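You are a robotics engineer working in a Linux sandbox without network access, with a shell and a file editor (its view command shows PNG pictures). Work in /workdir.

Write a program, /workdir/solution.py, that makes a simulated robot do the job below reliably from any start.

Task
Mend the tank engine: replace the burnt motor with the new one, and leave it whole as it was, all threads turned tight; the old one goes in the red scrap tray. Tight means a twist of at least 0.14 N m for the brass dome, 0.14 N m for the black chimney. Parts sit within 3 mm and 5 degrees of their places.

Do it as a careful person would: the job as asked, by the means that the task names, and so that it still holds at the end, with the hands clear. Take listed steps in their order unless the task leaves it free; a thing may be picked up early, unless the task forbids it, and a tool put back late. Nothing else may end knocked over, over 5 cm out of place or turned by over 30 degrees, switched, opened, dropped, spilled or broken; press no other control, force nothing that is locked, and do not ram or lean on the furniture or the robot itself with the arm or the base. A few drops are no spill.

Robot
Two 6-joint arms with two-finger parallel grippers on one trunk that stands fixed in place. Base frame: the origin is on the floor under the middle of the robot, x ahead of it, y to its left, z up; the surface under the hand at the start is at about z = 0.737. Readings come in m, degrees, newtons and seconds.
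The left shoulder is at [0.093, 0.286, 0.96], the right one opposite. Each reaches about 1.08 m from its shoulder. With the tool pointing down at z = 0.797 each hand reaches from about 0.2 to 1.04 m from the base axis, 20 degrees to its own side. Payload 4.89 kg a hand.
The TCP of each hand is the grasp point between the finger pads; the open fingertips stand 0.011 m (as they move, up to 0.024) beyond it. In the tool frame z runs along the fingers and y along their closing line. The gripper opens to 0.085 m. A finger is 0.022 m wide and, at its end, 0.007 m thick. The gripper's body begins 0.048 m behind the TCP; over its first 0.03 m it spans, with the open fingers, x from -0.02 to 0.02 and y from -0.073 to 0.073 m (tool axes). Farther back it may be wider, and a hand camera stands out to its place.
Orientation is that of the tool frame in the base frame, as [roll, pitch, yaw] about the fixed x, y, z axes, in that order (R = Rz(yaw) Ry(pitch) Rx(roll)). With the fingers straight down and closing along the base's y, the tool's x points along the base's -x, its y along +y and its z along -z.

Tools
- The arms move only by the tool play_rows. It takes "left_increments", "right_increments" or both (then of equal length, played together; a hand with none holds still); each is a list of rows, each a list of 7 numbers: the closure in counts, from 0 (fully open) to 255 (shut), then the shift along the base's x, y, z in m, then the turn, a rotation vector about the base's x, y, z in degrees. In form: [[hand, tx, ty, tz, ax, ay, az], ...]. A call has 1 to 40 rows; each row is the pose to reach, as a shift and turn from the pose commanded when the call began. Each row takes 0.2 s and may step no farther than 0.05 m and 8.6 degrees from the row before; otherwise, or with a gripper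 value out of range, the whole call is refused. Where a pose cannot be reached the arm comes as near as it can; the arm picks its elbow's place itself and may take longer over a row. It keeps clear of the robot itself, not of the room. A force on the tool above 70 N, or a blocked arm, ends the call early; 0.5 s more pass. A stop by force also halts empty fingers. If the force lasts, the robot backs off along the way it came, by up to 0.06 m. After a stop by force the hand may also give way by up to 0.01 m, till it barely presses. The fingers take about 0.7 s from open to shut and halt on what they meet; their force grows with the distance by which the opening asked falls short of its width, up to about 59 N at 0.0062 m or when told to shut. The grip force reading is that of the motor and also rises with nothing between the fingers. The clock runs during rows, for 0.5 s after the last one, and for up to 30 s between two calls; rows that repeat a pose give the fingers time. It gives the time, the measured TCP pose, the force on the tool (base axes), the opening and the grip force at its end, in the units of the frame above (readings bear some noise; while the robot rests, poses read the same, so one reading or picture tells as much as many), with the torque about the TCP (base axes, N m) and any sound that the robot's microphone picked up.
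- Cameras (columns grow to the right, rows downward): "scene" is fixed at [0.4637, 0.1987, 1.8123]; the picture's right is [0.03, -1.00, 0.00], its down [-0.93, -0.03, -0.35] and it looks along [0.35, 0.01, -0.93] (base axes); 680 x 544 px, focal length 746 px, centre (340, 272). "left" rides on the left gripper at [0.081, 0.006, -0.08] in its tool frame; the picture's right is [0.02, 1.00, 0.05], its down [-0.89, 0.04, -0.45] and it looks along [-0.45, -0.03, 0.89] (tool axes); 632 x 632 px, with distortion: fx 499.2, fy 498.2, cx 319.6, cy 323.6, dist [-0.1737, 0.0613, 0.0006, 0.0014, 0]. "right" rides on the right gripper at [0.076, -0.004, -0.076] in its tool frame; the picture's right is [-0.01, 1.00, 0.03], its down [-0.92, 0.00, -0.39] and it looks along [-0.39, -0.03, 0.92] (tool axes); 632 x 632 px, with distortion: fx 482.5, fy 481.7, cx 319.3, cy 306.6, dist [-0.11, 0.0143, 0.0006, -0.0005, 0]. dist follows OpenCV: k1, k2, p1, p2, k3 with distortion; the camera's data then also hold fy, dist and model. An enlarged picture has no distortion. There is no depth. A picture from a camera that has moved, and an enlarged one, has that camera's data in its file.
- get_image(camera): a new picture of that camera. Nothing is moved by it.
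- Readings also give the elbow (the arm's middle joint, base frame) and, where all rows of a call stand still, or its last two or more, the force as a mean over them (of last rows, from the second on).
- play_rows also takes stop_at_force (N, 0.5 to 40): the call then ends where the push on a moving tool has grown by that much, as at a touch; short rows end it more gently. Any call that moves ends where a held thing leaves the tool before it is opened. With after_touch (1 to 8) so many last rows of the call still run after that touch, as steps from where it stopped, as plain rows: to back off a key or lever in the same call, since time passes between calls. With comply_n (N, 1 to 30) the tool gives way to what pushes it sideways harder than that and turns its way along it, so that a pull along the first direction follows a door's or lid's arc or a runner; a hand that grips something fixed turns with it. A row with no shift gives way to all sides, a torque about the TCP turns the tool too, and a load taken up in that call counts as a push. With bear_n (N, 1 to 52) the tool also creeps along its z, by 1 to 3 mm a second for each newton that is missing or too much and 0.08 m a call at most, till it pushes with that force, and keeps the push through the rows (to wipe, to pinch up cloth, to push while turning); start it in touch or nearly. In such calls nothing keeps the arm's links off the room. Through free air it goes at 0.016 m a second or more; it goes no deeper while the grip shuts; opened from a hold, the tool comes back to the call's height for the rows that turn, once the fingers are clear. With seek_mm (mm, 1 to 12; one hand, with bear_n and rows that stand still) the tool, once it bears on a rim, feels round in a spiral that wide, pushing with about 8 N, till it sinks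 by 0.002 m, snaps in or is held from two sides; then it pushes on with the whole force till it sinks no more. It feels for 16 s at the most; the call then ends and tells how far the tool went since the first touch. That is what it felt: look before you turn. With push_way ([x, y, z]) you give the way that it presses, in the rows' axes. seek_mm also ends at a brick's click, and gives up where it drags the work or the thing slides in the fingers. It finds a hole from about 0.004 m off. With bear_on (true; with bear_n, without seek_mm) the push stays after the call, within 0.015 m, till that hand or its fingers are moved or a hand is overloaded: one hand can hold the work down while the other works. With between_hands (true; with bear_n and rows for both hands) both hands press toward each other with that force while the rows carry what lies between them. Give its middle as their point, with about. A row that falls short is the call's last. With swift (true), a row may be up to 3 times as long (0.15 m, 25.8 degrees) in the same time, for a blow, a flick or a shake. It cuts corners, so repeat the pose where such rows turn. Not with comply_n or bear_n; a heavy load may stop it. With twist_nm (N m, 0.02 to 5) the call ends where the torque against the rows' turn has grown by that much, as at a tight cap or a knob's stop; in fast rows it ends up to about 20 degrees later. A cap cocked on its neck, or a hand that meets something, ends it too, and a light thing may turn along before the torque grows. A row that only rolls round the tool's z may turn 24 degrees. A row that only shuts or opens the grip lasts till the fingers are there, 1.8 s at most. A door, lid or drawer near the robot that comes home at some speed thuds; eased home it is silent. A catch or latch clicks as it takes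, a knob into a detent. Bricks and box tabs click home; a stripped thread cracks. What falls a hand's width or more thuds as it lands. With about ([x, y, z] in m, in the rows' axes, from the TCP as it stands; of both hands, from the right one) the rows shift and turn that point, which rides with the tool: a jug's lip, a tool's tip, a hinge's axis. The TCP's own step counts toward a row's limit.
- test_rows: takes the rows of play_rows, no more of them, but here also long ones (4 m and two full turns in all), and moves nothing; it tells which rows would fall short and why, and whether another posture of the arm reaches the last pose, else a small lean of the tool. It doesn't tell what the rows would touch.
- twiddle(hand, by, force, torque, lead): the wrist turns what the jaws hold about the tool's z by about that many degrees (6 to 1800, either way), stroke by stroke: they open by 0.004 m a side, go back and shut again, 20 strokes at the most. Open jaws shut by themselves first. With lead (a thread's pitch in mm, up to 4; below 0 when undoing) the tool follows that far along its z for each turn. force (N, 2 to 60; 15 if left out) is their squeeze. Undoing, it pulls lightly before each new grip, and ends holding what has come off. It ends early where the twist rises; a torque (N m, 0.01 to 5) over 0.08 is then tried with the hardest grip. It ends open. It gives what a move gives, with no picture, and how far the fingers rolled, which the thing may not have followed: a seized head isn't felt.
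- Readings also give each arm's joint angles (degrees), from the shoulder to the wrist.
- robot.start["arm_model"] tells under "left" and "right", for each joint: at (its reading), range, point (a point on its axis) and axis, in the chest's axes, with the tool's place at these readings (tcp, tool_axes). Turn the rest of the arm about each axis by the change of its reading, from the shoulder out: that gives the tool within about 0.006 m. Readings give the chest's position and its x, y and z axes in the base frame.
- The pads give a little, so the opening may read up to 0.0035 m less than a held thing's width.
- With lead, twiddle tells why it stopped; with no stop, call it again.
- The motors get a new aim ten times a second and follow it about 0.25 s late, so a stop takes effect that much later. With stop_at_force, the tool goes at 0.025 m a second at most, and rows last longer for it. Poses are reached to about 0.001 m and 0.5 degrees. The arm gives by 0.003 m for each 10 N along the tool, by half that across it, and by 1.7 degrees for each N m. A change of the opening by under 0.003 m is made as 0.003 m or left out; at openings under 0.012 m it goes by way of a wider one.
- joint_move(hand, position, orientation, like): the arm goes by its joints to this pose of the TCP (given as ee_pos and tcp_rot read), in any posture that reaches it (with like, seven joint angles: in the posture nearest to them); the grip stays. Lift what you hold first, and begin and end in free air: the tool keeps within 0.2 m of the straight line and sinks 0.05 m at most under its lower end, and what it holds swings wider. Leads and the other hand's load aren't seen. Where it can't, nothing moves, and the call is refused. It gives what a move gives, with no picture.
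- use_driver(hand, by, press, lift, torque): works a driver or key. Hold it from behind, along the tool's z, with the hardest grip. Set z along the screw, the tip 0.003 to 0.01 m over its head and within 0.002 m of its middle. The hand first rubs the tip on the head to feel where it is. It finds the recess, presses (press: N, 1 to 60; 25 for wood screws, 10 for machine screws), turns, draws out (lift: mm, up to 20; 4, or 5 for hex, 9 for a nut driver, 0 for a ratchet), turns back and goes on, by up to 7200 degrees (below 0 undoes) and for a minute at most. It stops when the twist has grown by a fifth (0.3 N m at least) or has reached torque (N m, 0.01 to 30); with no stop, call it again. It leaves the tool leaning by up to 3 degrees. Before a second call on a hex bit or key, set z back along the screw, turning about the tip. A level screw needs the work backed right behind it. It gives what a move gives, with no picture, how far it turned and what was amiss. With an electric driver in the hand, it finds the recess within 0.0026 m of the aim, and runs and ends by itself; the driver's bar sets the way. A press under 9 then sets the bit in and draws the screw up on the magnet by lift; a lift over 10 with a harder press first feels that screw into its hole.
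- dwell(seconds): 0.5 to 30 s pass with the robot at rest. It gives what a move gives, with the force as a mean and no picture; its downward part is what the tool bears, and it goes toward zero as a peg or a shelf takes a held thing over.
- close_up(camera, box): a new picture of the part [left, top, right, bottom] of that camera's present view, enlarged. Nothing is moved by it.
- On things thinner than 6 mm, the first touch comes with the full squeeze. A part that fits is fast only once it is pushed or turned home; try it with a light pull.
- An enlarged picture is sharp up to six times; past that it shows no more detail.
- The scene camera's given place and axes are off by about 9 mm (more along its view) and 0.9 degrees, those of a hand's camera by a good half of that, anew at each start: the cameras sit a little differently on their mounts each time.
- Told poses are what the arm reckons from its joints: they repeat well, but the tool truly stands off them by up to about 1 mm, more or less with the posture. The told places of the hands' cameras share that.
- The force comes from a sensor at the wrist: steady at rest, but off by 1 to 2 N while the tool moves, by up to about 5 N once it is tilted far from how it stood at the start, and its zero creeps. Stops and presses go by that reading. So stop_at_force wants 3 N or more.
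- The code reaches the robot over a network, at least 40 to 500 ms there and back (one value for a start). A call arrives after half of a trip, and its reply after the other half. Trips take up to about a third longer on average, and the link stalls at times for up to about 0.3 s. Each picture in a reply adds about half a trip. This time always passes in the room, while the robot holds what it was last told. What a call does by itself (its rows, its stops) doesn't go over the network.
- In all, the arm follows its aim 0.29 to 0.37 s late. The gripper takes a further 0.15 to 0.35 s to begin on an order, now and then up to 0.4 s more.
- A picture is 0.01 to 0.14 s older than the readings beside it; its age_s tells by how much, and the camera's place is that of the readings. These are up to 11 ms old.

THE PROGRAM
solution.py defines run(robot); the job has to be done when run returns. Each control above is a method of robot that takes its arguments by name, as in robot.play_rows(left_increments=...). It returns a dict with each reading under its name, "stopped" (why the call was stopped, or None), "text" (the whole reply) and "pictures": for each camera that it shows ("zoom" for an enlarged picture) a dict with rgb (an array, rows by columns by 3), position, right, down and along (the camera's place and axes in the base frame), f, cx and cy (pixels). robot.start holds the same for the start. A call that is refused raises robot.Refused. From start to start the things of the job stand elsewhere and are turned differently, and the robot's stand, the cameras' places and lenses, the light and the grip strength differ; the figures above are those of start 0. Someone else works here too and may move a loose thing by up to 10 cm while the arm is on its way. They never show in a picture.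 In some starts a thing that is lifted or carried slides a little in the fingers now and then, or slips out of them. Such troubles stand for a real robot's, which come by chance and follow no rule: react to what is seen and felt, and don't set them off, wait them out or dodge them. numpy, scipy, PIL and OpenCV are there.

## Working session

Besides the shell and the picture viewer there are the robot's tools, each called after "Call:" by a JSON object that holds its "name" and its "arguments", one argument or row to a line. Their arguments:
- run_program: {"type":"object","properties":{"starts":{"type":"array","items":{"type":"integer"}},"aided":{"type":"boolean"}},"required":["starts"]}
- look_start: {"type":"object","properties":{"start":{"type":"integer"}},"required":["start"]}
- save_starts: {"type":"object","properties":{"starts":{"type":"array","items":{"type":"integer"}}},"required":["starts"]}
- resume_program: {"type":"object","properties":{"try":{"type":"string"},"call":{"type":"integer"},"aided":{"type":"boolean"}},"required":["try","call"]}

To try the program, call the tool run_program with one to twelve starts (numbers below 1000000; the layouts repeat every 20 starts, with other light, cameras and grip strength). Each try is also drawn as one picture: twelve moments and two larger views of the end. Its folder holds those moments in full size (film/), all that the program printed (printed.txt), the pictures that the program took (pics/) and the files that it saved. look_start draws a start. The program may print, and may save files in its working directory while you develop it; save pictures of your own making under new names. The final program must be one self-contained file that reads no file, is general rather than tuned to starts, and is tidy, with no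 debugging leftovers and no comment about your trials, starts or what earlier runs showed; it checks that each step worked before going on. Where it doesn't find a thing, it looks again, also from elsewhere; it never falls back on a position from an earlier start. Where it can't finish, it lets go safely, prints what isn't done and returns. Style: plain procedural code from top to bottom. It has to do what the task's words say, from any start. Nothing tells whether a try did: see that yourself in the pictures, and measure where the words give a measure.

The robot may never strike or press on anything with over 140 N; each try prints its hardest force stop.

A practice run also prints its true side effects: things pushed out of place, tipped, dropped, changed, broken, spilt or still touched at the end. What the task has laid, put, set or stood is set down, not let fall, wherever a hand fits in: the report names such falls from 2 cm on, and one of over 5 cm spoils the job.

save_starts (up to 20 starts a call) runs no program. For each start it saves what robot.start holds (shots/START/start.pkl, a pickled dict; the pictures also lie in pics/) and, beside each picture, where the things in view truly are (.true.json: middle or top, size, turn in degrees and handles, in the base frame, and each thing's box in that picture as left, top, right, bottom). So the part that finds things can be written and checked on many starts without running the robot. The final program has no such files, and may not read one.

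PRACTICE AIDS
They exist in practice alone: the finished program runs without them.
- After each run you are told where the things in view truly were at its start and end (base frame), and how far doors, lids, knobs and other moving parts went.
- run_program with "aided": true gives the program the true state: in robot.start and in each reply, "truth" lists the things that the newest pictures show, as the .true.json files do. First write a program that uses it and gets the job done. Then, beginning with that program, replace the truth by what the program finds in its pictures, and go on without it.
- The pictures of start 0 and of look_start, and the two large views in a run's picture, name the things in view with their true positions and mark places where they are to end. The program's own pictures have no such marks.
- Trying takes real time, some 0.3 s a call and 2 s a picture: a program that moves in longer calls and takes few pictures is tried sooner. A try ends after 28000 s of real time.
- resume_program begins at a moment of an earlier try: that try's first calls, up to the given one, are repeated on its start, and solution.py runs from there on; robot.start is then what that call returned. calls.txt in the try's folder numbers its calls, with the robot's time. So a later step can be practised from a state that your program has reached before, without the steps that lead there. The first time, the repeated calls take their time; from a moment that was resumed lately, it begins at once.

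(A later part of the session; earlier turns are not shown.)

```bash
cd /workdir && ls runs/021_start103 && cat runs/021_start103/out.txt | cut -c1-220 | tail -150
```

```text
calls.pkl
calls.txt
film
film.png
log.pkl
out.txt
pics
printed.txt
solution.py
 226.0       roll 320 False room 320 [-0.3  0.6 -0.1] [-0.02  0.04  0.  ] 0.0207
 229.5       comes_off True
 231.1   take True
 241.6   lower down (43.1 -88.2 -47.9 | yaw -90.0 tilt 0.0) True short 0.7
 245.3     v23 chimney match 0.99 (671.4 -191.4 759.1 | yaw 171.6 tilt 0.1) d (0.7 0.6 0.3 | yaw -0.2 tilt 0.3) 
 245.3   is_at chimney bench True (43.5 -89.0 -46.9 | yaw -90.1 tilt 0.1)
 245.3 BRING ('boiler', 'bench')
 259.4 checked (0.3 0.5 0.3 | yaw 0.5 tilt 0.2) False
 259.4   grip right (0.0 0.0 37.4 | yaw 0.0 tilt 0.0) 0.02
 263.7     v27 engine match 0.96 (766.3 -161.5 806.3 | yaw -97.9 tilt 0.2) d (-0.1 0.2 0.0 | yaw -0.0 tilt 0.0) 
 263.7     v27 boiler match 0.91 (766.2 -161.7 806.6 | yaw -97.9 tilt 0.3) d (0.2 -0.1 0.3 | yaw -0.0 tilt 0.1) 
 278.2   take True
 285.8   lower down (-9.6 -206.0 -60.4 | yaw -0.0 tilt 0.0) True short 0.9
 289.4     v28 boiler match 0.85 (563.4 -121.9 745.7 | yaw -98.2 tilt 0.2) d (-0.3 -0.1 -0.8 | yaw 0.2 tilt 0.3) 
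 289.4   is_at boiler bench True (-9.7 -205.9 -60.2 | yaw 0.1 tilt 0.2)
 289.4 BRING ('bar', 'bench')
 289.4   grip right (0.0 0.0 26.5 | yaw 0.0 tilt 0.0) 0.02
 293.5     v29 engine match 0.94 (766.2 -161.3 806.2 | yaw -97.9 tilt 0.2) d (-0.1 -0.1 -0.0 | yaw 0.0 tilt 0.1) 
 293.5     v29 bar match 0.98 (766.1 -161.3 826.0 | yaw -97.9 tilt 0.1) d (0.1 -0.1 -0.0 | yaw -0.0 tilt 0.2) 
 304.4   take True
 312.9   lower down (-191.7 -206.0 -60.4 | yaw -0.0 tilt 0.0) True short 0.7
 316.4     v30 bar match 0.98 (590.4 57.7 746.6 | yaw -98.2 tilt 0.0) d (0.0 0.5 0.3 | yaw 0.3 tilt 0.0) 
 316.4   is_at bar bench True (-191.3 -205.1 -59.4 | yaw 0.1 tilt 0.0)
 316.4 BRING ('burnt motor', 'tray')
 316.4   grip right (0.0 0.0 31.6 | yaw 0.0 tilt 0.0) 0.02
 322.9     v31 engine match 0.96 (766.4 -161.1 806.3 | yaw -97.9 tilt 0.1) d (-0.2 0.1 0.1 | yaw -0.0 tilt 0.1) 
 322.9     v32 burnt motor match 0.95 (766.0 -163.2 806.5 | yaw -97.8 tilt 0.2) d (0.2 -0.1 0.2 | yaw 0.0 tilt 0.1) 
 333.2   take True
 343.3   lower down (-206.0 -88.2 -47.9 | yaw -0.0 tilt 0.0) True short 1.6
 347.2     v33 burnt motor match 0.99 (709.0 54.6 759.1 | yaw -98.8 tilt 0.2) d (0.4 -0.1 -0.5 | yaw -0.4 tilt 0.1) 
 347.2   is_at burnt motor tray False (159.2 84.4 4.1 | yaw 91.4 tilt 0.3)
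 363.9 checked (0.2 0.4 -0.2 | yaw 0.4 tilt 0.1) False
 363.9   grip left (0.0 0.0 31.6 | yaw 0.0 tilt 0.0) 0.02
 373.3     v37 burnt motor match 0.99 (709.3 54.1 758.4 | yaw -98.6 tilt 0.2) d (0.4 0.4 -0.7 | yaw 0.1 tilt 0.1) 
 382.8   take True
 385.8     v38 tray match 0.96 (881.3 107.7 757.1 | yaw 169.8 tilt 0.1) d (-0.9 1.4 2.3 | yaw 0.0 tilt 0.1) 
 391.6   lower down (-277.8 75.5 -44.8 | yaw 0.0 tilt 0.1) True short 1.4
 395.4     v39 burnt motor match 0.99 (881.7 103.2 762.0 | yaw -98.0 tilt 0.1) d (0.0 1.2 -0.6 | yaw 0.2 tilt 0.0) 
 395.4   is_at burnt motor tray True (-1.2 4.4 4.8 | yaw 92.2 tilt 0.2)
 395.4 BRING ('new motor', 'engine')
 395.4   grip right (0.0 0.0 31.6 | yaw 0.0 tilt 0.0) 0.02
 405.5     v40 new motor match 0.94 (713.5 -351.1 758.6 | yaw 78.9 tilt 2.2) d (-0.7 0.6 2.5 | yaw -0.6 tilt 0.5) 
 415.0   take True
 421.7     v41 engine match 0.97 (766.3 -161.5 806.3 | yaw -97.9 tilt 0.3) d (0.0 0.1 0.5 | yaw -0.0 tilt 0.2) 
 424.3     v42 engine match 0.97 (766.3 -161.2 806.5 | yaw -97.8 tilt 0.3) d (-0.3 -0.1 0.2 | yaw 0.1 tilt 0.0) 
 424.3     v43 new motor match 0.97 (766.2 -163.4 828.4 | yaw -97.6 tilt 0.5) d (0.0 -0.1 1.3 | yaw 0.0 tilt 0.3) HELD
 431.7   lower engine True short 0.5
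 435.3     v44 engine match 0.95 (766.4 -161.3 806.4 | yaw -97.8 tilt 0.2) d (0.1 0.1 -0.1 | yaw -0.0 tilt 0.2) 
 435.3     v45 new motor match 0.97 (766.6 -163.5 806.6 | yaw -98.1 tilt 0.1) d (-0.1 0.1 -0.4 | yaw 0.0 tilt 0.1) 
 435.3   is_at new motor engine True (0.2 0.5 0.2 | yaw -0.3 tilt 0.1)
 435.3 BRING ('bar', 'engine')
 435.3   grip right (0.0 0.0 26.5 | yaw 0.0 tilt 0.0) 0.02
 441.1     v46 bar match 0.99 (590.4 58.0 745.9 | yaw -98.2 tilt 0.3) d (-0.3 -0.0 -0.6 | yaw 0.0 tilt 0.3) 
 450.3   take True
 453.9     v47 engine match 0.97 (766.3 -161.5 806.2 | yaw -97.9 tilt 0.3) d (0.2 -0.0 -0.2 | yaw -0.0 tilt 0.2) 
 456.1     v48 engine match 0.98 (766.6 -161.4 806.4 | yaw -97.8 tilt 0.3) d (-0.1 0.2 0.3 | yaw 0.0 tilt 0.1) 
 456.1     v49 bar match 0.97 (766.5 -160.7 880.9 | yaw -97.8 tilt 0.3) d (0.2 0.1 1.0 | yaw 0.0 tilt 0.0) HELD
 464.3   lower engine True short 1.4
 468.0     v50 engine match 0.96 (766.4 -161.5 806.2 | yaw -97.8 tilt 0.2) d (0.1 -0.2 -0.3 | yaw -0.0 tilt 0.1) 
 468.0     v50 bar match 0.97 (766.6 -161.5 826.1 | yaw -97.9 tilt 0.3) d (-0.1 0.4 -1.2 | yaw -0.1 tilt 0.1) 
 468.0   is_at bar engine True (0.0 0.3 0.1 | yaw -0.0 tilt 0.5)
 468.0 BRING ('boiler', 'engine')
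 468.0   grip right (0.0 0.0 37.4 | yaw 0.0 tilt 0.0) 0.02
 472.6     v51 boiler match 0.80 (563.1 -122.0 745.6 | yaw -98.2 tilt 0.2) d (0.1 -0.4 -0.1 | yaw -0.0 tilt 0.0) 
 482.8   take True
 486.0     v52 engine match 0.94 (766.3 -161.4 806.5 | yaw -97.7 tilt 0.2) d (-0.0 -0.1 0.4 | yaw 0.1 tilt 0.0) 
 488.1     v53 engine match 0.94 (766.3 -161.5 806.6 | yaw -97.8 tilt 0.2) d (0.1 -0.0 0.1 | yaw -0.0 tilt 0.0) 
 488.1     v54 boiler match 0.96 (765.6 -164.3 894.6 | yaw -97.8 tilt 0.3) d (0.2 0.2 0.5 | yaw -0.1 tilt 0.3) HELD
 499.8   lower engine True short 0.8
 503.5     v55 engine match 0.98 (766.2 -161.6 806.0 | yaw -97.8 tilt 0.2) d (0.1 -0.1 -0.6 | yaw -0.1 tilt 0.0) 
 503.5     v55 boiler match 0.92 (766.5 -162.2 806.5 | yaw -97.8 tilt 0.3) d (0.6 -0.1 -0.4 | yaw 0.1 tilt 0.1) 
 503.5   is_at boiler engine True (0.6 0.4 0.4 | yaw 0.1 tilt 0.1)
 503.5 BRING ('dome', 'engine')
 503.5   grip right (0.0 0.0 28.8 | yaw 0.0 tilt 0.0) 0.02
 509.0     v56 dome match 0.97 (684.9 -108.3 758.9 | yaw 172.1 tilt 0.0) d (-0.1 -0.1 0.1 | yaw 0.2 tilt 0.1) 
 518.6   take True
 521.2     v57 engine match 0.87 (766.3 -161.7 805.9 | yaw -97.6 tilt 0.2) d (0.0 0.1 -0.1 | yaw 0.2 tilt 0.4) 
 523.4     v58 engine match 0.83 (766.3 -161.8 806.0 | yaw -97.7 tilt 0.2) d (0.2 0.1 0.1 | yaw -0.1 tilt 0.0) 
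 523.4     v59 dome match 0.95 (771.1 -121.5 880.0 | yaw 172.5 tilt 0.5) d (0.2 -0.1 0.7 | yaw -0.1 tilt 0.1) HELD
 530.2   lower engine True short 2.7
 543.6       roll -340 False room 0 [0.6 0.4 3.3] [-0.11  0.02  0.02] 0.0216
 558.8       roll -340 False room -0 [0.7 1.1 3.1] [-0.08  0.06  0.02] 0.0221
 577.1       roll -340 False room -0 [0.5 0.7 0. ] [-0.09  0.06 -0.01] 0.0221
 592.8       TEXT right {'twist_nm': 0.08} [0.  0.7 0.2] stopped in row 27 (right hand): the torque grew by the amount asked; the commanded pose is now the measured one
 592.8       roll -340 True room 128 [0.  0.7 0.2] [-0.07  0.06 -0.12] 0.0221
 628.1   tighten False
 638.2       TEXT right {'twist_nm': 0.08} [0.2 0.2 0.1] stopped in row 4 (right hand): the torque grew by the amount asked; the commanded pose is now the measured one
 638.2       roll -340 True room 332 [0.2 0.2 0.1] [-0.04  0.05 -0.12] 0.0221
 673.7   tighten False
 682.4       TEXT right {'twist_nm': 0.08} [ 0.1  0.8 -0.3] stopped in row 4 (right hand): the torque grew by the amount asked; the commanded pose is now the measured one
 682.4       roll -340 True room 330 [ 0.1  0.8 -0.3] [-0.11  0.04 -0.08] 0.0221
 715.4   tighten False
 722.8       TEXT right {'twist_nm': 0.08} [0.2 0.6 0.1] stopped in row 4 (right hand): the torque grew by the amount asked; the commanded pose is now the measured one
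 722.8       roll -340 True room 330 [0.2 0.6 0.1] [-0.1   0.05 -0.11] 0.0216
 756.8   tighten False
 765.7       TEXT right {'twist_nm': 0.08} [0.  0.8 0.1] stopped in row 4 (right hand): the torque grew by the amount asked; the commanded pose is now the measured one
 765.7       roll -340 True room 328 [0.  0.8 0.1] [-0.1   0.02 -0.08] 0.0221
 800.6   tighten False
 800.6   screwed False [0.11, 0.07, 0.07, 0.04, 0.03, 0.02, 0.04, 0.02, 0.05, 0.09, 0.14, 0.14, 0.14, 0.1]
 804.2     v60 engine match 0.90 (765.8 -161.8 806.1 | yaw -98.7 tilt 0.3) d (0.1 -0.5 0.1 | yaw -1.0 tilt 0.2) 
 804.2     v61 dome match 0.97 (771.5 -122.1 856.7 | yaw -49.8 tilt 0.3) d (0.5 0.4 0.6 | yaw 0.0 tilt 0.0) 
 804.2   is_at dome engine False (0.2 0.1 -0.1 | yaw 138.9 tilt 0.0)
 822.0 checked (0.7 -0.3 0.3 | yaw -0.5 tilt 0.2) False
 822.0   grip right (0.0 0.0 28.8 | yaw 0.0 tilt 0.0) 0.02
 828.4     v65 engine match 0.92 (766.0 -161.9 806.3 | yaw -98.6 tilt 0.2) d (0.1 0.7 0.1 | yaw 0.2 tilt 0.2) 
 828.4     v66 dome match 0.94 (771.6 -122.1 856.7 | yaw -49.6 tilt 0.2) d (-0.0 -0.1 -0.0 | yaw 0.2 tilt 0.1) 
 846.7       roll 320 False room 320 [0.  0.3 0.3] [-0.02 -0.01  0.  ] 0.0216
 858.4       roll 320 False room 320 [-1.6  2.3  0. ] [-0.01  0.05 -0.01] 0.0221
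 870.0       roll 320 False room 320 [-0.9  1.5  0.3] [-0.08 -0.04 -0.01] 0.0221
 872.8       comes_off False
 884.4       roll 320 False room 320 [0.3 0.3 0.5] [-0.03  0.    0.  ] 0.0221
 888.0       comes_off True
 889.5   take True
 895.1     v67 engine match 0.87 (766.2 -161.5 806.0 | yaw -97.7 tilt 0.2) d (-0.5 0.2 -0.3 | yaw 0.9 tilt 0.3) 
 897.3     v68 engine match 0.82 (766.6 -161.4 806.1 | yaw -97.8 tilt 0.2) d (-0.2 0.3 0.1 | yaw -0.1 tilt 0.1) 
 897.3     v69 dome match 0.94 (772.7 -121.6 879.2 | yaw 172.1 tilt 0.2) d (-1.1 -0.0 1.1 | yaw -0.0 tilt 0.1) HELD
 904.2   lower engine True short 2.9
 917.6       roll -340 False room -0 [-1.4  0.9  2.8] [-0.07  0.02  0.  ] 0.0216
 932.3       roll -340 False room -0 [-0.1  1.   3.1] [-0.09  0.01  0.  ] 0.0221
 950.9       roll -340 False room 0 [1.6 0.1 0.2] [ 0.    0.02 -0.01] 0.0221
 967.5       TEXT right {'twist_nm': 0.08} [-0.1  0.7  0.7] stopped in row 28 (right hand): the torque grew by the amount asked; the commanded pose is now the measured one
 967.5       roll -340 True room 118 [-0.1  0.7  0.7] [-0.07 -0.01 -0.13] 0.0221
1003.3   tighten False
1013.4       TEXT right {'twist_nm': 0.08} [-0.2  0.1  0.1] stopped in row 4 (right hand): the torque grew by the amount asked; the commanded pose is now the measured one
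1013.4       roll -340 True room 336 [-0.2  0.1  0.1] [-0.02  0.   -0.09] 0.0221
1040.0   tighten True
1040.0   screwed True [-0.01, 0.09, 0.06, 0.09, 0.07, 0.08, 0.04, 0.01, 0.06, 0.11, 0.15, 0.2, 0.2, 0.25]
1043.5     v70 engine match 0.94 (765.2 -161.1 805.9 | yaw -99.0 tilt 0.2) d (-0.0 -1.4 -0.2 | yaw -1.2 tilt 0.0) 
1043.5     v71 dome match 0.97 (771.7 -121.6 856.7 | yaw -27.6 tilt 0.2) d (-0.2 0.7 0.2 | yaw 0.1 tilt 0.1) 
1043.5   is_at dome engine True (-0.3 0.0 0.1 | yaw 161.4 tilt 0.2)
1043.5 BRING ('chimney', 'engine')
1061.9 checked (0.1 -0.4 0.2 | yaw -0.5 tilt 0.2) False
1061.9   grip right (0.0 0.0 39.4 | yaw 0.0 tilt 0.0) 0.02
1066.1     v75 chimney match 1.00 (671.4 -191.5 759.0 | yaw 171.5 tilt 0.1) d (-0.0 0.1 -0.1 | yaw -0.1 tilt 0.1) 
1075.3   take True
1077.7     v76 engine match 0.96 (765.1 -161.0 806.3 | yaw -99.0 tilt 0.2) d (-0.2 -0.3 0.1 | yaw -0.3 tilt 0.1) 
1079.8     v77 engine match 0.93 (765.0 -160.9 806.4 | yaw -99.1 tilt 0.2) d (-0.0 -0.1 0.1 | yaw -0.0 tilt 0.0) 
1079.8     v78 chimney match 0.98 (758.7 -200.1 880.3 | yaw 170.7 tilt 0.1) d (-0.3 -0.1 0.5 | yaw 0.1 tilt 0.4) HELD
1086.8   lower engine True short 2.4
1099.6       roll -340 False room 0 [-0.5 -2.8  3.5] [0.01 0.04 0.  ] 0.0207
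1114.7       roll -340 False room -0 [2.  0.2 3.4] [0.03 0.09 0.01] 0.0207
1133.3       roll -340 False room 1 [0.8 0.5 0.6] [-0.07  0.02 -0.01] 0.0207
1149.0       TEXT right {'twist_nm': 0.08} [2.2 1.5 0.6] stopped in row 27 (right hand): the torque grew by the amount asked; the commanded pose is now the measured one
1149.0       roll -340 True room 127 [2.2 1.5 0.6] [-0.09  0.   -0.07] 0.0205
1182.8   tighten True
1182.8   screwed True [0.21, 0.25, 0.22, 0.2, 0.21, 0.18, 0.17, 0.17, 0.13, 0.09, 0.1, 0.15, 0.19, 0.18]
1186.6     v79 engine match 1.00 (765.3 -160.3 806.5 | yaw -98.9 tilt 0.2) d (-0.7 0.2 0.1 | yaw 0.1 tilt 0.0) 
1186.6     v80 chimney match 0.99 (759.3 -200.6 856.4 | yaw 106.9 tilt 0.2) d (-1.7 0.0 -0.1 | yaw 0.2 tilt 0.1) 
1186.6   is_at chimney engine True (-0.5 0.6 -0.7 | yaw -64.2 tilt 0.3)
1191.5 END cpu 45 views 81 calls 513
```

```bash
cd /workdir && cat dev/j_task.py
```

```text
# ---------------------------------------------------------------- the two nuts

def spin(hand, angle, lead=0.0, pace=23.5, **limits):
    """Roll the tool about the stud, anticlockwise from above, rising by lead for each turn."""
    axis, state["twisted"] = places["engine"][:3, 2], True
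    angles = np.linspace(0, angle, int(abs(angle) / pace) + 2)
    return play(hand, [row(hand, axis * lead * a / 360, axis * a) for a in angles], **limits)


def wind_up(grip, angle, rise):
    """Roll the open fingers round a nut and centre them on its stud, rise above its seat."""
    hand, home = grip["hand"], places["engine"] @ seat(grip["name"])
    state["opening"][hand] = grip["width"] + 0.013
    spin(hand, angle)
    height = next(grasps(grip["name"]))[0][2, 3] + rise
    settle(hand, home @ hand_down(height * UP, heading(inverse(home) @ tool(hand))))


def comes_off(hand):
    """Pull lightly at a nut; draw it off its stud if it is free."""
    before, height = reading(hand, "force")[2], tool(hand)[2, 3]
    play(hand, [row(hand, 0.0015 * UP)] * 3)
    if reading(hand, "force")[2] - before < -2:
        slide(hand, -0.0015 * UP)
    elif slide(hand, 0.01 * UP, 0.002, stop_at_force=3):
        slide(hand, (height - tool(hand)[2, 3]) * UP)
    else:
        return True
    return False


def unscrew(grip):
    hand, total = grip["hand"], 0.0
    state["tight"].discard(grip["name"])
    for _ in range(10):
        wind_up(grip, -wrist_room(hand)[0], min(total, 1300) / 360 * THREAD_PITCH)
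        stroke = wrist_room(hand)[1] - 20
        state["opening"][hand] = grip["width"] - SQUEEZE
        spin(hand, stroke, THREAD_PITCH)
        total += stroke
        if not jaws_full(hand) or total > 900 and comes_off(hand):
            return
    set_jaws(hand, grip["width"] + grip["gap"])
    raise RuntimeError("the %s does not come off its stud" % grip["name"])


def tighten(grip):
    """Turn a nut on in small steps; tell whether it got tight. One reading alone is not trusted."""
    hand, twists = grip["hand"], np.array([])
    wind_up(grip, max(0.0, 60 - wrist_room(hand)[0]), 0.0)
    play(hand, [row(hand)] * 3)
    unloaded = reading(hand, "moment")[2]
    set_jaws(hand, grip["width"] - SQUEEZE)
    for _ in range(20):
        play(hand, [row(hand, turn=-2 * UP)] * 2)
        twists = np.append(twists, reading(hand, "moment")[2] - unloaded)
        if np.sum(twists > 1.55 * TIGHT) >= 3 or np.sum(twists > 1.25 * TIGHT) >= 9:
            return True
    return False


def screw_down(grip):
    """Run a nut down its stud and tighten it; tell whether it went all the way and is tight."""
    hand, total = grip["hand"], 0.0
    for _ in range(8):
        wind_up(grip, wrist_room(hand)[1], max(1100 - total, 0) / 360 * THREAD_PITCH)
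        stroke = wrist_room(hand)[0]
        state["opening"][hand] = grip["width"] - 0.003
        play(hand, [row(hand), row(hand), row(hand, -0.0006 * UP)])
        stopped = spin(hand, -stroke, THREAD_PITCH, 20 if total + stroke < 800 else 9, twist_nm=0.08)
        total += stroke - wrist_room(hand)[0]
        if stopped and tighten(grip):
            return total > 500
    return False


# ---------------------------------------------------------------- taking and putting

def jaws_full(hand):
    return reading(hand, "gripper_width") > state["opening"][hand] + 0.003


def let_go():
    hand, name, opening = held["hand"], held["name"], held["width"] + held["gap"]
    held.clear()
    set_jaws(hand, opening)
    glide(hand, just_off(name, tool(hand)), stand_off(hand, name, tool(hand)), pace=0.02)


def still_held():
    """Tell whether the part is still in the fingers; if it has slipped out, find it again."""
    if held and not jaws_full(held["hand"]):
        name, here = held["name"], tool(held["hand"])[:2, 3]
        places[name] = held["from"]
        held.clear()
        find(name, here, here - [0.15, 0], places["engine"][:2, 3] + [0.18, 0])
    return bool(held)


def confirm(hand, name):
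    """Look at a thing from where the hand is, else search for it; tell whether it has stayed put."""
    if inspect(hand, name):
        return True
    here, opening, before = tool(hand), state["opening"][hand], places[name]
    find(name, before[:2, 3])
    if length((places[name] - before)[:3, 3]) > 0.005:
        return False
    state["opening"][hand] = opening
    travel(hand, here)
    return True


def reach_for(grip):
    """Put the open fingers round a part; tell whether it was where expected and they got there."""
    hand, name = grip["hand"], grip["name"]
    state["opening"][hand] = grip["width"] + grip["gap"]
    if travel(hand, stand_off(hand, name, places[name] @ grip["grasp"])) or not confirm(hand, name):
        return False
    wrist = places[name] @ grip["grasp"]
    if not workable(grip, places[name]) or settle(hand, just_off(name, wrist)):
        return False
    if slide_to(hand, wrist, 0.005, stop_at_force=5):
        slide(hand, -0.0015 * wrist[:3, 2])
    if length((wrist - tool(hand))[:3, 3]) > 0.009:
        slide(hand, -0.04 * wrist[:3, 2])
        return False
    grip["grasp"] = inverse(places[name]) @ tool(hand)
    return True


def lift_out():
    """Draw the held part out of its seat; if it catches, put it back and let go."""
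    hand, start = held["hand"], tool(held["hand"])
    for point in np.array(PARTS[held["name"]]["way"]) / 1000:
        if slide_to(hand, moved(start, places["engine"][:3, :3] @ point), 0.005, stop_at_force=7):
            if jaws_full(hand):
                slide_to(hand, start, 0.004, stop_at_force=10)
                let_go()
            return


def take(grip):
    """Grip a part, unscrew it if need be, and lift it; tell whether it is in the hand."""
    hand, name = grip["hand"], grip["name"]
    if not reach_for(grip):
        return False
    fitted = name in fitted_parts()
    if fitted and name in NUTS:
        unscrew(grip)
    else:
        set_jaws(hand, grip["width"] - SQUEEZE)
    held.update(grip, **{"from": places[name]})
    if fitted:
        lift_out()
    else:
        slide(hand, 0.03 * UP, 0.01)
    return still_held()


def insert(pose):
    """Feel the held part into its seat on the engine; tell whether it got there."""
    hand, name = held["hand"], held["name"]
    way_in = np.array([*PARTS[name]["way"][::-1], (0, 0, -3)]) / 1000

    def wrist(shift):
        return places["engine"] @ moved(pose, shift) @ held["grasp"]

    for offset in np.array([(0, 0, 0), (0, 0, 0), (1, 0, 0), (-1, 0, 0), (0, 1, 0), (0, -1, 0)]) / 1000:
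        travel(hand, wrist(way_in[0] + 0.008 * UP))
        seen = still_held() and inspect(hand, "engine") and inspect(hand, name)
        if not seen or not workable(held, places["engine"] @ pose):
            return False
        settle(hand, wrist(way_in[0] + offset))
        for point in way_in[1:]:
            pace = 0.002 if length((wrist(point) - tool(hand))[:3, 3]) < 0.025 else 0.004
            if not jaws_full(hand) or slide_to(hand, wrist(point + offset), pace, stop_at_force=4):
                break
        if not still_held():
            return False
        if off_seat(name, places[name])[2, 3] < (0.0048 if name in NUTS else 0.002):
            return True
        slide_to(hand, wrist(way_in[0] + offset), 0.01)
    return False


def set_down(pose, tolerance):
    """Lower the held part till it touches; tell whether that was at most so much above this pose."""
    hand, wrist = held["hand"], pose @ held["grasp"]
    travel(hand, moved(wrist, 0.04 * UP))
    if jaws_full(hand):
        slide(hand, -0.06 * UP, 0.004, stop_at_force=4)
    if not still_held():
        return False
    if (tool(hand) - wrist)[2, 3] < tolerance:
        return True
    slide(hand, 0.02 * UP, 0.01)
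    return False


def carry_over(anchor, pose):
    """Carry the held part over a pose in an anchor's frame; tell whether it can go down there."""
    hand = held["hand"]
    for _ in range(3):
        if not (still_held() and workable(held, places[anchor] @ pose, anchor)):
            return False
        travel(hand, aloft(hand, places[anchor] @ pose @ held["grasp"]))
        if still_held() and (anchor == "bench" or confirm(hand, anchor)):
            return True
    return False


def put(anchor):
    """Set the held part down at its goal, or else on a free spot, let go and look at it."""
    hand, name, tolerance = held["hand"], held["name"], 0.0
    for where, pose in (option for options in goals(name, anchor) for option in options):
        if carry_over(where, pose):
            tolerance += 0.01 * (where != "engine")
            if insert(pose) if where == "engine" else set_down(places[where] @ pose, tolerance):
                if where == "engine" and name in NUTS:
                    held["grasp"] = next(grasps(name))[0]
                    if screw_down(held):
                        state["tight"].add(name)
                let_go()
                confirm(hand, name)
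        if not held:
            return
    raise RuntimeError("there is no place to put the %s" % name)


def is_at(name, anchor):
    if anchor == "bench":
        return places[name][2, 2] > 0.9 and is_clear(outline(name, places[name]), 15, name)
    if anchor == "tray":
        return np.all(np.abs(carry(inverse(places["tray"]), outline(name, places[name]))) < [0.062, 0.05, 0.04])
    miss = off_seat(name, places[name])
    if name in NUTS:
        return name in state["tight"] and length(miss[:3, 3]) < 0.006
    ahead = abs(miss[0, 0]) if name == "bar" else miss[0, 0]
    return ahead > 0.998 and length(miss[:3, 3]) < 0.0027 and angle_between(miss[:3, 2], UP) < 3.5


def drag(grip, shift):
    """Press the shut fingertips lightly on a part and draw it along the ground."""
    hand, name = grip["hand"], grip["name"]
    if reach_for(grip):
        slide(hand, shift, 0.004, bear_n=5, push_way=[0, 0, -1])
        glide(hand, stand_off(hand, name, tool(hand)), pace=0.02)
        places[name] = moved(places[name], shift)


def make_room(name):
    """Get at a part that cannot be gripped: draw it into the open, or move its nearest neighbour away."""
    way_out = None if name in fitted_parts() else choose_drag(name)
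    distances = {part: length((places[part] - places[name])[:2, 3]) for part in PARTS
                 if part not in (name, *fitted_parts()) and not is_at(part, "tray")}
    if way_out:
        drag(*way_out)
    elif min(distances.values(), default=1) < 0.15:
        grip = choose_grip(min(distances, key=distances.get), "aside")
        if grip and take(grip):
            put("aside")
    find(name, places[name][:2, 3])


def bring(name, anchor):
    """Move a part to the bench, the tray or its seat on the engine, and see that it is there."""
    misses = 0
    for attempt in range(14):
        if attempt or state["twisted"]:
            check_engine()
        grip = choose_grip(name, anchor)
        if grip is None or misses == 3:
            make_room(name)
            misses = 0
        elif take(grip):
            put(anchor)
            if is_at(name, anchor):
                return
        else:
            misses += 1
    if not is_at(name, anchor):
        raise RuntimeError("the %s did not get to the %s" % (name, anchor))


# ---------------------------------------------------------------- the job

STEPS = [("dome", "bench"), ("chimney", "bench"), ("boiler", "bench"), ("bar", "bench"),
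         ("burnt motor", "tray"), ("new motor", "engine"),
         ("bar", "engine"), ("boiler", "engine"), ("dome", "engine"), ("chimney", "engine")]


def clear_hands():
    """Set down whatever is still held and take both hands away."""
    name = held.get("name")
    if held and length(off_seat(name, places[name])[:3, 3]) > 0.006:
        try:
            put("bench")
        except (RuntimeError, state["robot"].Refused) as trouble:
            print("The %s could not be put aside: %s." % (name, trouble))
    if held:
        slide(held["hand"], -0.3 * UP, 0.008, stop_at_force=4)
        let_go()
    for hand in HANDS:
        if jaws_full(hand):
            set_jaws(hand, float(reading(hand, "gripper_width")) + CRAMPED["gap"])
        retire(hand)


def run(robot):
    for record in (state, places, held):
        record.clear()
    state.update({"robot": robot, "readings": robot.start, "opening": dict.fromkeys(HANDS, FULL_OPENING),
                  "scale": 1.0, "safe height": TABLE_HEIGHT + 0.22, "tight": set(), "twisted": False})
    state["told mount"] = {hand: inverse(tool(hand)) @ camera_pose(robot.start["pictures"][hand]) for hand in HANDS}
    state["mount"] = dict(state["told mount"])
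    steps = list(STEPS)
    try:
        for hand in HANDS:
            calibrate(hand)
        survey_engine()
        find("tray")
        find("new motor")
        while steps:
            bring(*steps[0])
            steps.pop(0)
        print("The engine is mended, both nuts are tight and the burnt motor is in the scrap tray.")
    except (RuntimeError, robot.Refused) as trouble:
        print("Stopped: %s. Not done: %s." % (trouble, ", ".join("%s to the %s" % step for step in steps)))
    try:
        clear_hands()
    except (RuntimeError, robot.Refused) as trouble:
        print("The hands could not be taken away: %s." % trouble)
```

```bash
cd /workdir && cat dev/z_log.py && head -5 runs/021_start103/calls.txt && sed -n 215,260p runs/021_start103/calls.txt | cut -c1-220
```

```text
# ================= development logging (not part of the final program)
import pickle, traceback, time as _time
_OUT = open("out.txt", "w"); _VIEWS = []; _CALLS = []; _TR = {}
_TRUE = {"dome": "brass dome", "chimney": "black chimney", "boiler": "saddle tank boiler", "bar": "brass clamp bar", "burnt motor": "burnt motor", "new motor": "new motor", "engine": "tank engine chassis", "tray": "red scrap tray"}
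def _log(*a): _OUT.write("%6.1f " % state["readings"]["clock"] + " ".join(map(str, a)) + "\n"); _OUT.flush()
def _fp(P): return "None" if P is None else "(%.1f %.1f %.1f | yaw %.1f tilt %.1f)" % (*(P[:3, 3] * 1000), heading(P), angle_between(P[:3, 2], UP))
def _wrap(name, after=None, before=None):
    f = globals()[name]
    def g(*a, **k):
        if before: before(*a, **k)
        r = f(*a, **k)
        if after: after(r, *a, **k)
        return r
    globals()[name] = g
def _seen(v, cam, *a):
    v["n"] = len(_VIEWS)
    _VIEWS.append(dict(view={k: x for k, x in v.items() if k not in ("rgb", "smooth", "screens")}, cam=cam, places=dict(places), held=dict(held), state={k: (dict(x) if isinstance(x, dict) else x) for k, x in state.items() if k not in ("robot", "readings")},
                       readings={k: x for k, x in state["readings"].items() if k not in ("pictures", "text", "truth", "arm_model")}, fits=[]))
_wrap("look", _seen); _wrap("look_closely", _seen)
def _bm(r, view, name, starts):
    guesses=[starts[0][0]]
    _VIEWS[view["n"]]["fits"].append((name, guesses[0], r[0], r[1]))
    _log("    v%d %s match %.2f" % (view["n"], name, r[1]), _fp(r[0]), "d", _fp(None if r[0] is None else inverse(guesses[0]) @ r[0]), "HELD" if name == held.get("name") else "")
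_PEND = []; _IN = [False]
_wrap("best_match", lambda r, v, n, st: st and (_PEND.append((r, v, n, st)) if _IN[0] else _bm(r, v, n, st)))
def _s0(*a): _IN[0] = True; _PEND.clear()
def _s1(r, *a):
    _IN[0] = False; k = int(len(_PEND) > 1 and _PEND[1][0][1] > _PEND[0][0][1] + 0.12); _bm(*_PEND[k])
    if len(_PEND) > 1 and _PEND[1][0][1] > max(0.6, _PEND[0][0][1] + 0.03): _log("Error rival", a[1], "%.2f %.2f" % (_PEND[0][0][1], _PEND[1][0][1]))
_wrap("sight", _s1, _s0)
def _pl(r, hand, rows, **k):
    x = state["readings"]
    ex = [l for l in x["text"].split("\n") if not l.startswith(("left_", "right_", "chest", "clock", "left joints", "right joints")) and "as much as was asked" not in l]
    _CALLS.append(dict({q: v for q, v in x.items() if q not in ("pictures", "text")}, hand=hand, rows=rows, limits=k))
    if ex: _log("      TEXT", hand, k, reading(hand, "force"), " / ".join(ex)[:220])
_wrap("play", _pl)
_wrap("bring", None, lambda *a: _log("BRING", a))
_wrap("find", lambda r, *a: _log("  FOUND", a[0], _fp(inverse(places.get("bench", np.eye(4))) @ places[a[0]])), lambda *a: _log("  FIND", a))
_wrap("choose_grip", lambda r, *a: _log("  grip", r["hand"], _fp(r["grasp"] @ FINGERS_DOWN), r["gap"]) if r else _log("Error no grip"))
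_wrap("take", lambda r, *a: _log("  take", r))
_wrap("insert", lambda r, p: _log("  lower engine", r, held and "short %.1f" % (1000 * off_seat(held["name"], places[held["name"]])[2, 3])))
_wrap("set_down", lambda r, p, t: _log("  lower down", _fp(inverse(places["bench"]) @ p), r, held and "short %.1f" % (1000 * (places[held["name"]] - p)[2, 3])))
_wrap("is_at", lambda r, n, a: _log("  is_at", n, a, r, _fp(off_seat(n, places[n])) if a == "engine" else _fp(inverse(places[a]) @ places[n])))
_wrap("calibrate", lambda r, h: _log("calibrated", h, _fp(inverse(state["told mount"][h]) @ state["mount"][h])))
_wrap("check_engine", lambda r: _log("checked", _fp(inverse(places["bench"]) @ places["engine"]), state["twisted"]))
_wrap("tighten", lambda r, g: _log("  tighten", r))
_wrap("survey_engine", lambda r: _log("surveyed", _fp(places["engine"]), state["scale"]))
_wrap("spin", lambda r, h, a, lead=0, *x, **k: lead and _log("      roll %.0f" % a, r, "room %.0f" % wrist_room(h)[0], reading(h, "force"), reading(h, "moment"), reading(h, "gripper_width")))
_wrap("comes_off", lambda r, h: _log("      comes_off", r))
_wrap("screw_down", lambda r, g: _log("  screwed", r, [round(c[g["hand"] + "_moment"][2], 2) for c in _CALLS[-14:]]))
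_run = run
def run(robot):
    t = _time.process_time()
    try: _run(robot)
    except Exception: _log(traceback.format_exc()); print(traceback.format_exc()[-600:])
    finally:
        _log("END cpu %.0f views %d calls %d" % (_time.process_time() - t, len(_VIEWS), len(_CALLS)))
        pickle.dump(_VIEWS, open("log.pkl", "wb")); pickle.dump(_CALLS, open("calls.pkl", "wb"))
_wrap("drag", lambda r, g, s: _log("Error dragged", g["name"], s.round(3)))
_wrap("make_room", None, lambda n: _log("Error make_room", n))
1 1.6 s play_rows
2 2.0 s get_image
3 4.0 s play_rows
4 4.3 s get_image
5 6.7 s play_rows
215 474.9 s play_rows
216 476.3 s play_rows
217 478.9 s play_rows
218 481.2 s play_rows
219 482.8 s play_rows
220 486.0 s play_rows
221 486.4 s get_image
222 488.1 s play_rows
223 488.5 s get_image
224 489.2 s get_image
225 491.3 s play_rows
226 492.7 s play_rows
227 496.8 s play_rows
228 499.8 s play_rows
229 501.3 s play_rows
230 503.5 s play_rows
231 503.8 s get_image
232 509.0 s play_rows
233 509.3 s close_up
234 511.3 s play_rows
235 512.7 s play_rows
236 514.8 s play_rows
237 517.0 s play_rows
238 518.6 s play_rows
239 521.2 s play_rows
240 521.5 s get_image
241 523.4 s play_rows
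242 523.7 s get_image
243 524.5 s close_up
244 526.4 s play_rows
245 527.7 s play_rows
246 530.2 s play_rows
247 533.6 s play_rows
248 534.9 s play_rows
249 536.3 s play_rows
250 538.5 s play_rows
251 543.6 s play_rows
252 548.2 s play_rows
253 549.5 s play_rows
254 550.9 s play_rows
255 553.3 s play_rows
256 558.8 s play_rows
257 563.4 s play_rows
258 564.8 s play_rows
259 566.1 s play_rows
260 568.3 s play_rows
```

```bash
cd /workdir && cat dev/a_head.py dev/c_arm.py
```

```text
"""Mend the tank engine: open it up, swap the burnt motor for the new one, close it again.

Lengths are in metres and angles in degrees. A pose is a 4 x 4 matrix. A part's own frame has
its origin in the middle of its underside, x toward the engine's front and z up. The engine's
origin is on its deck, between the two studs. The "bench" is the level frame in which the engine was
first measured: the board, the table and the leaflet are described in it, and parts wait there.
"""
import cv2
import numpy as np
from scipy.spatial import ConvexHull
from scipy.spatial.transform import Rotation

HANDS = ("left", "right")
UP = np.array([0.0, 0.0, 1.0])
FINGERS_DOWN = np.diag([1.0, -1.0, -1.0, 1.0])
FULL_OPENING = 0.085
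WRIST_LIMIT = 170.0
JOINTS = [0, 1, 3, 4, 5, 6]
TABLE_HEIGHT = 0.737  # only roughly known: it sets where the search for the engine begins
STUD, CRADLE = 42.0, 2.0  # mm from the engine's origin, along it: to either stud, and to the motor's cradle
THREAD_PITCH = 0.0007
SQUEEZE = 0.009  # by how much the opening asked falls short of a part's width
TIGHT = 0.14  # N m

# A grip's leeway: how much wider than the part the fingers open, the margin round the hand (mm),
# the degrees to spare in the joints, and how far below the part the hand may seem to be.
ROOMY = {"gap": 0.02, "margin": 4, "spare": 11, "depth": 0.002}
CRAMPED = {"gap": 0.008, "margin": 1, "spare": 4, "depth": 0.004}
UNDER_WAY = {"margin": -1, "spare": 2, "depth": 0.015}

# How far a thing may be from a guess: sideways, in height, in tilt, in yaw, in size and in width.
CLOSE = (0.003, 0.001, 0.3, 2, 0, 0)
LEVEL = (0.005, 0.008, 0.3, 6, 0, 0)
ROUGH = (0.009, 0.008, 5, 6, 0, 0)
UNSIZED = (0.012, 0.004, 0.5, 5, 0.03, 0.02)

# The share of a thing's edges that a picture has to show for it to count as seen.
GOOD_MATCH = {"engine": 0.67, "tray": 0.74, "dome": 0.62, "chimney": 0.62, "boiler": 0.63, "bar": 0.78,
              "burnt motor": 0.75, "new motor": 0.7}
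JOINT_MATCH = 0.5  # the same for one pose that has to suit pictures from several sides

state = {}  # the robot, its last readings and what has been measured
places = {}  # the pose of each thing that has been found
held = {}  # the grip on the part that is in a hand, if there is one


# ---------------------------------------------------------------- the arms

def reading(hand, name):
    return np.array(state["readings"][hand + "_" + name], float)


def tool(hand):
    roll, pitch, yaw = reading(hand, "tcp_rot")
    return frame(reading(hand, "ee_pos"), yaw, pitch, roll)


def other(hand):
    return HANDS[1 - HANDS.index(hand)]


def arm_base(hand):
    return np.array(state["robot"].start["arm_model"][hand]["point"][0][:2])


def nearest_hand(spot):
    return min(HANDS, key=lambda hand: length(arm_base(hand) - spot))


def arm_pose(hand, joints):
    """The tool's pose at these joint angles, how each joint moves it, and where the joints are."""
    model = state["robot"].start["arm_model"][hand]
    chain = frame(state["readings"]["chest position"])
    axes, points = [], []
    for j in JOINTS:
        axis, point = np.array(model["axis"][j]), np.array(model["point"][j])
        axes.append(chain[:3, :3] @ axis)
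        points.append(carry(chain, point))
        link = moved(np.eye(4), turn=axis * (joints[j] - model["at"][j]))
        link[:3, 3] = point - link[:3, :3] @ point
        chain = chain @ link
    tip = np.eye(4)
    tip[:3, :3], tip[:3, 3] = np.array(model["tool_axes"]).T, model["tcp"]
    pose = chain @ tip
    return pose, np.hstack([np.cross(axes, pose[:3, 3] - np.array(points)), axes]).T, np.array(points)


def joints_for(hand, pose, joints=None, spare=0):
    """Joint angles that reach the pose, the wrist's roll unbounded; None if it is out of reach."""
    joints = np.array(state["robot"].start["arm_model"][hand]["at"] if joints is None else joints)
    now, rates, _ = arm_pose(hand, joints)
    joints[6] += heading(inverse(now) @ pose) * np.sign(rates[3:, 5] @ now[:3, 2])
    for _ in range(30):
        now, rates, _ = arm_pose(hand, joints)
        miss = np.r_[pose[:3, 3] - now[:3, 3], np.radians(turn_between(now, pose))]
        if length(miss) < 2e-4:
            return joints if abs(joints[3] - 82) < 76 - spare and abs(joints[5] - 90) < 75 - spare else None
        step = np.linalg.solve(rates.T @ rates + 1e-5 * np.eye(6), rates.T @ miss)
        joints[JOINTS] += np.degrees(step) * min(1.0, 0.4 / np.abs(step).max())
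    return None


def can_reach(hand, *poses, spare=0):
    """Whether the hand reaches these poses, with so many degrees to spare in its joints."""
    for pose in poses:
        joints = joints_for(hand, pose, spare=spare)
        if joints is None or abs((joints[6] + 180) % 360 - 180) > WRIST_LIMIT + 4 - spare / 4:
            return False
    return True


def wrist_room(hand):
    """How far the downward tool can still roll: (clockwise, anticlockwise), seen from above."""
    joints = reading(hand, "joint angles")
    angle = joints[6] * np.sign(arm_pose(hand, joints)[1][5, 5])
    return WRIST_LIMIT + angle, WRIST_LIMIT - angle


def row(hand, shift=(0, 0, 0), turn=(0, 0, 0)):
    closure = 255 * (1 - np.clip(state["opening"][hand] / FULL_OPENING, 0, 1))
    return [int(round(closure)), *map(float, shift), *map(float, turn)]


def play(hand, rows, **limits):
    """Play rows with one hand; tell whether the call was stopped."""
    reply = state["robot"].play_rows(**{hand + "_increments": rows}, **limits)
    state["readings"] = reply
    if held:
        places[held["name"]] = tool(held["hand"]) @ inverse(held["grasp"])
    return bool(reply["stopped"])


def set_jaws(hand, opening):
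    state["opening"][hand] = opening
    play(hand, [row(hand)])
    return float(reading(hand, "gripper_width"))


def slide(hand, shift, pace=0.02, **limits):
    """Shift the tool in a straight line, by at most pace in a row."""
    count = int(np.clip(np.ceil(length(shift) / pace), 1, 40))
    return play(hand, [row(hand, np.asarray(shift) * (k + 1) / count) for k in range(count)], **limits)


def slide_to(hand, pose, pace=0.02, **limits):
    return slide(hand, (pose - tool(hand))[:3, 3], pace, **limits)


def leg(hand, first, last, joints, pace):
    """Poses from first to last, rolling the way that the wrist allows, and the joints at the end."""
    joints = joints_for(hand, last, joints)
    if joints is None:
        raise RuntimeError("a pose is out of the %s arm's reach" % hand)
    tilt = unit(np.cross(first[:3, 2], last[:3, 2])) * angle_between(first[:3, 2], last[:3, 2])
    roll = heading(inverse(moved(first, turn=tilt)) @ last)
    wraps = 360 * np.round(joints[6] / 360)
    joints[6] -= wraps
    roll -= wraps * np.sign(arm_pose(hand, joints)[1][3:, 5] @ last[:3, 2])
    shift = last[:3, 3] - first[:3, 3]
    count = int(np.ceil(max(1, length(shift) / pace, np.hypot(roll, length(tilt)) / 8.4)))
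    shares = np.arange(1, count + 1) / count
    return [moved(first @ frame(yaw=roll * s), shift * s, tilt * s) for s in shares], joints


def glide(hand, *waypoints, pace=0.04):
    """Move the tool through free air along straight legs; tell whether it was stopped."""
    begin, joints = tool(hand), reading(hand, "joint angles")
    path = [begin]
    for waypoint in waypoints:
        poses, joints = leg(hand, path[-1], waypoint, joints, pace)
        path += poses
    path.append(path[-1])
    for k in range(0, len(path) - 1, 40):
        rows = [row(hand, pose[:3, 3] - path[k][:3, 3], turn_between(path[k], pose))
                for pose in path[k + 1:k + 41]]
        if play(hand, rows):
            return True
    return False


def settle(hand, pose):
    """Go to a pose that has to be met exactly; tell whether the move was stopped."""
    for _ in range(2):
        now = tool(hand)
        if length(pose[:3, 3] - now[:3, 3]) > 0.0003 or length(turn_between(now, pose)) > 0.35:
            if glide(hand, pose, pace=0.02):
                return True
    return False


def within_reach(hand, pose):
    """The pose, drawn in toward the arm's base as far as need be."""
    inward = unit(np.r_[arm_base(hand) - pose[:2, 3], 0])
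    for _ in range(80):
        if joints_for(hand, pose, spare=8) is not None:
            break
        pose = moved(pose, 0.005 * inward)
    return pose


def aloft(hand, pose):
    """The pose raised to the height at which a load clears the engine."""
    return within_reach(hand, moved(pose, UP * max(0.0, state["safe height"] - pose[2, 3])))


def rest_pose(hand):
    return hand_down([0.40, 0.50 if hand == "left" else -0.50, 1.05], 180)


def retire(hand):
    """Take a hand out of the way."""
    if length(tool(hand)[:3, 3] - rest_pose(hand)[:3, 3]) > 0.02:
        glide(hand, aloft(hand, tool(hand)), rest_pose(hand), pace=0.048)


def travel(hand, goal):
    """Go up, across and down to a pose in free air; tell whether the move was stopped."""
    retire(other(hand))
    now = tool(hand)
    if length((goal - now)[:2, 3]) < 0.02 and length(turn_between(now, goal)) < 20:
        return glide(hand, goal)
    route = [now]
    for pose in (aloft(hand, now), aloft(hand, goal), goal):
        if np.abs(pose - route[-1]).max() > 1e-6:
            route.append(pose)
    return glide(hand, *route[1:])
```

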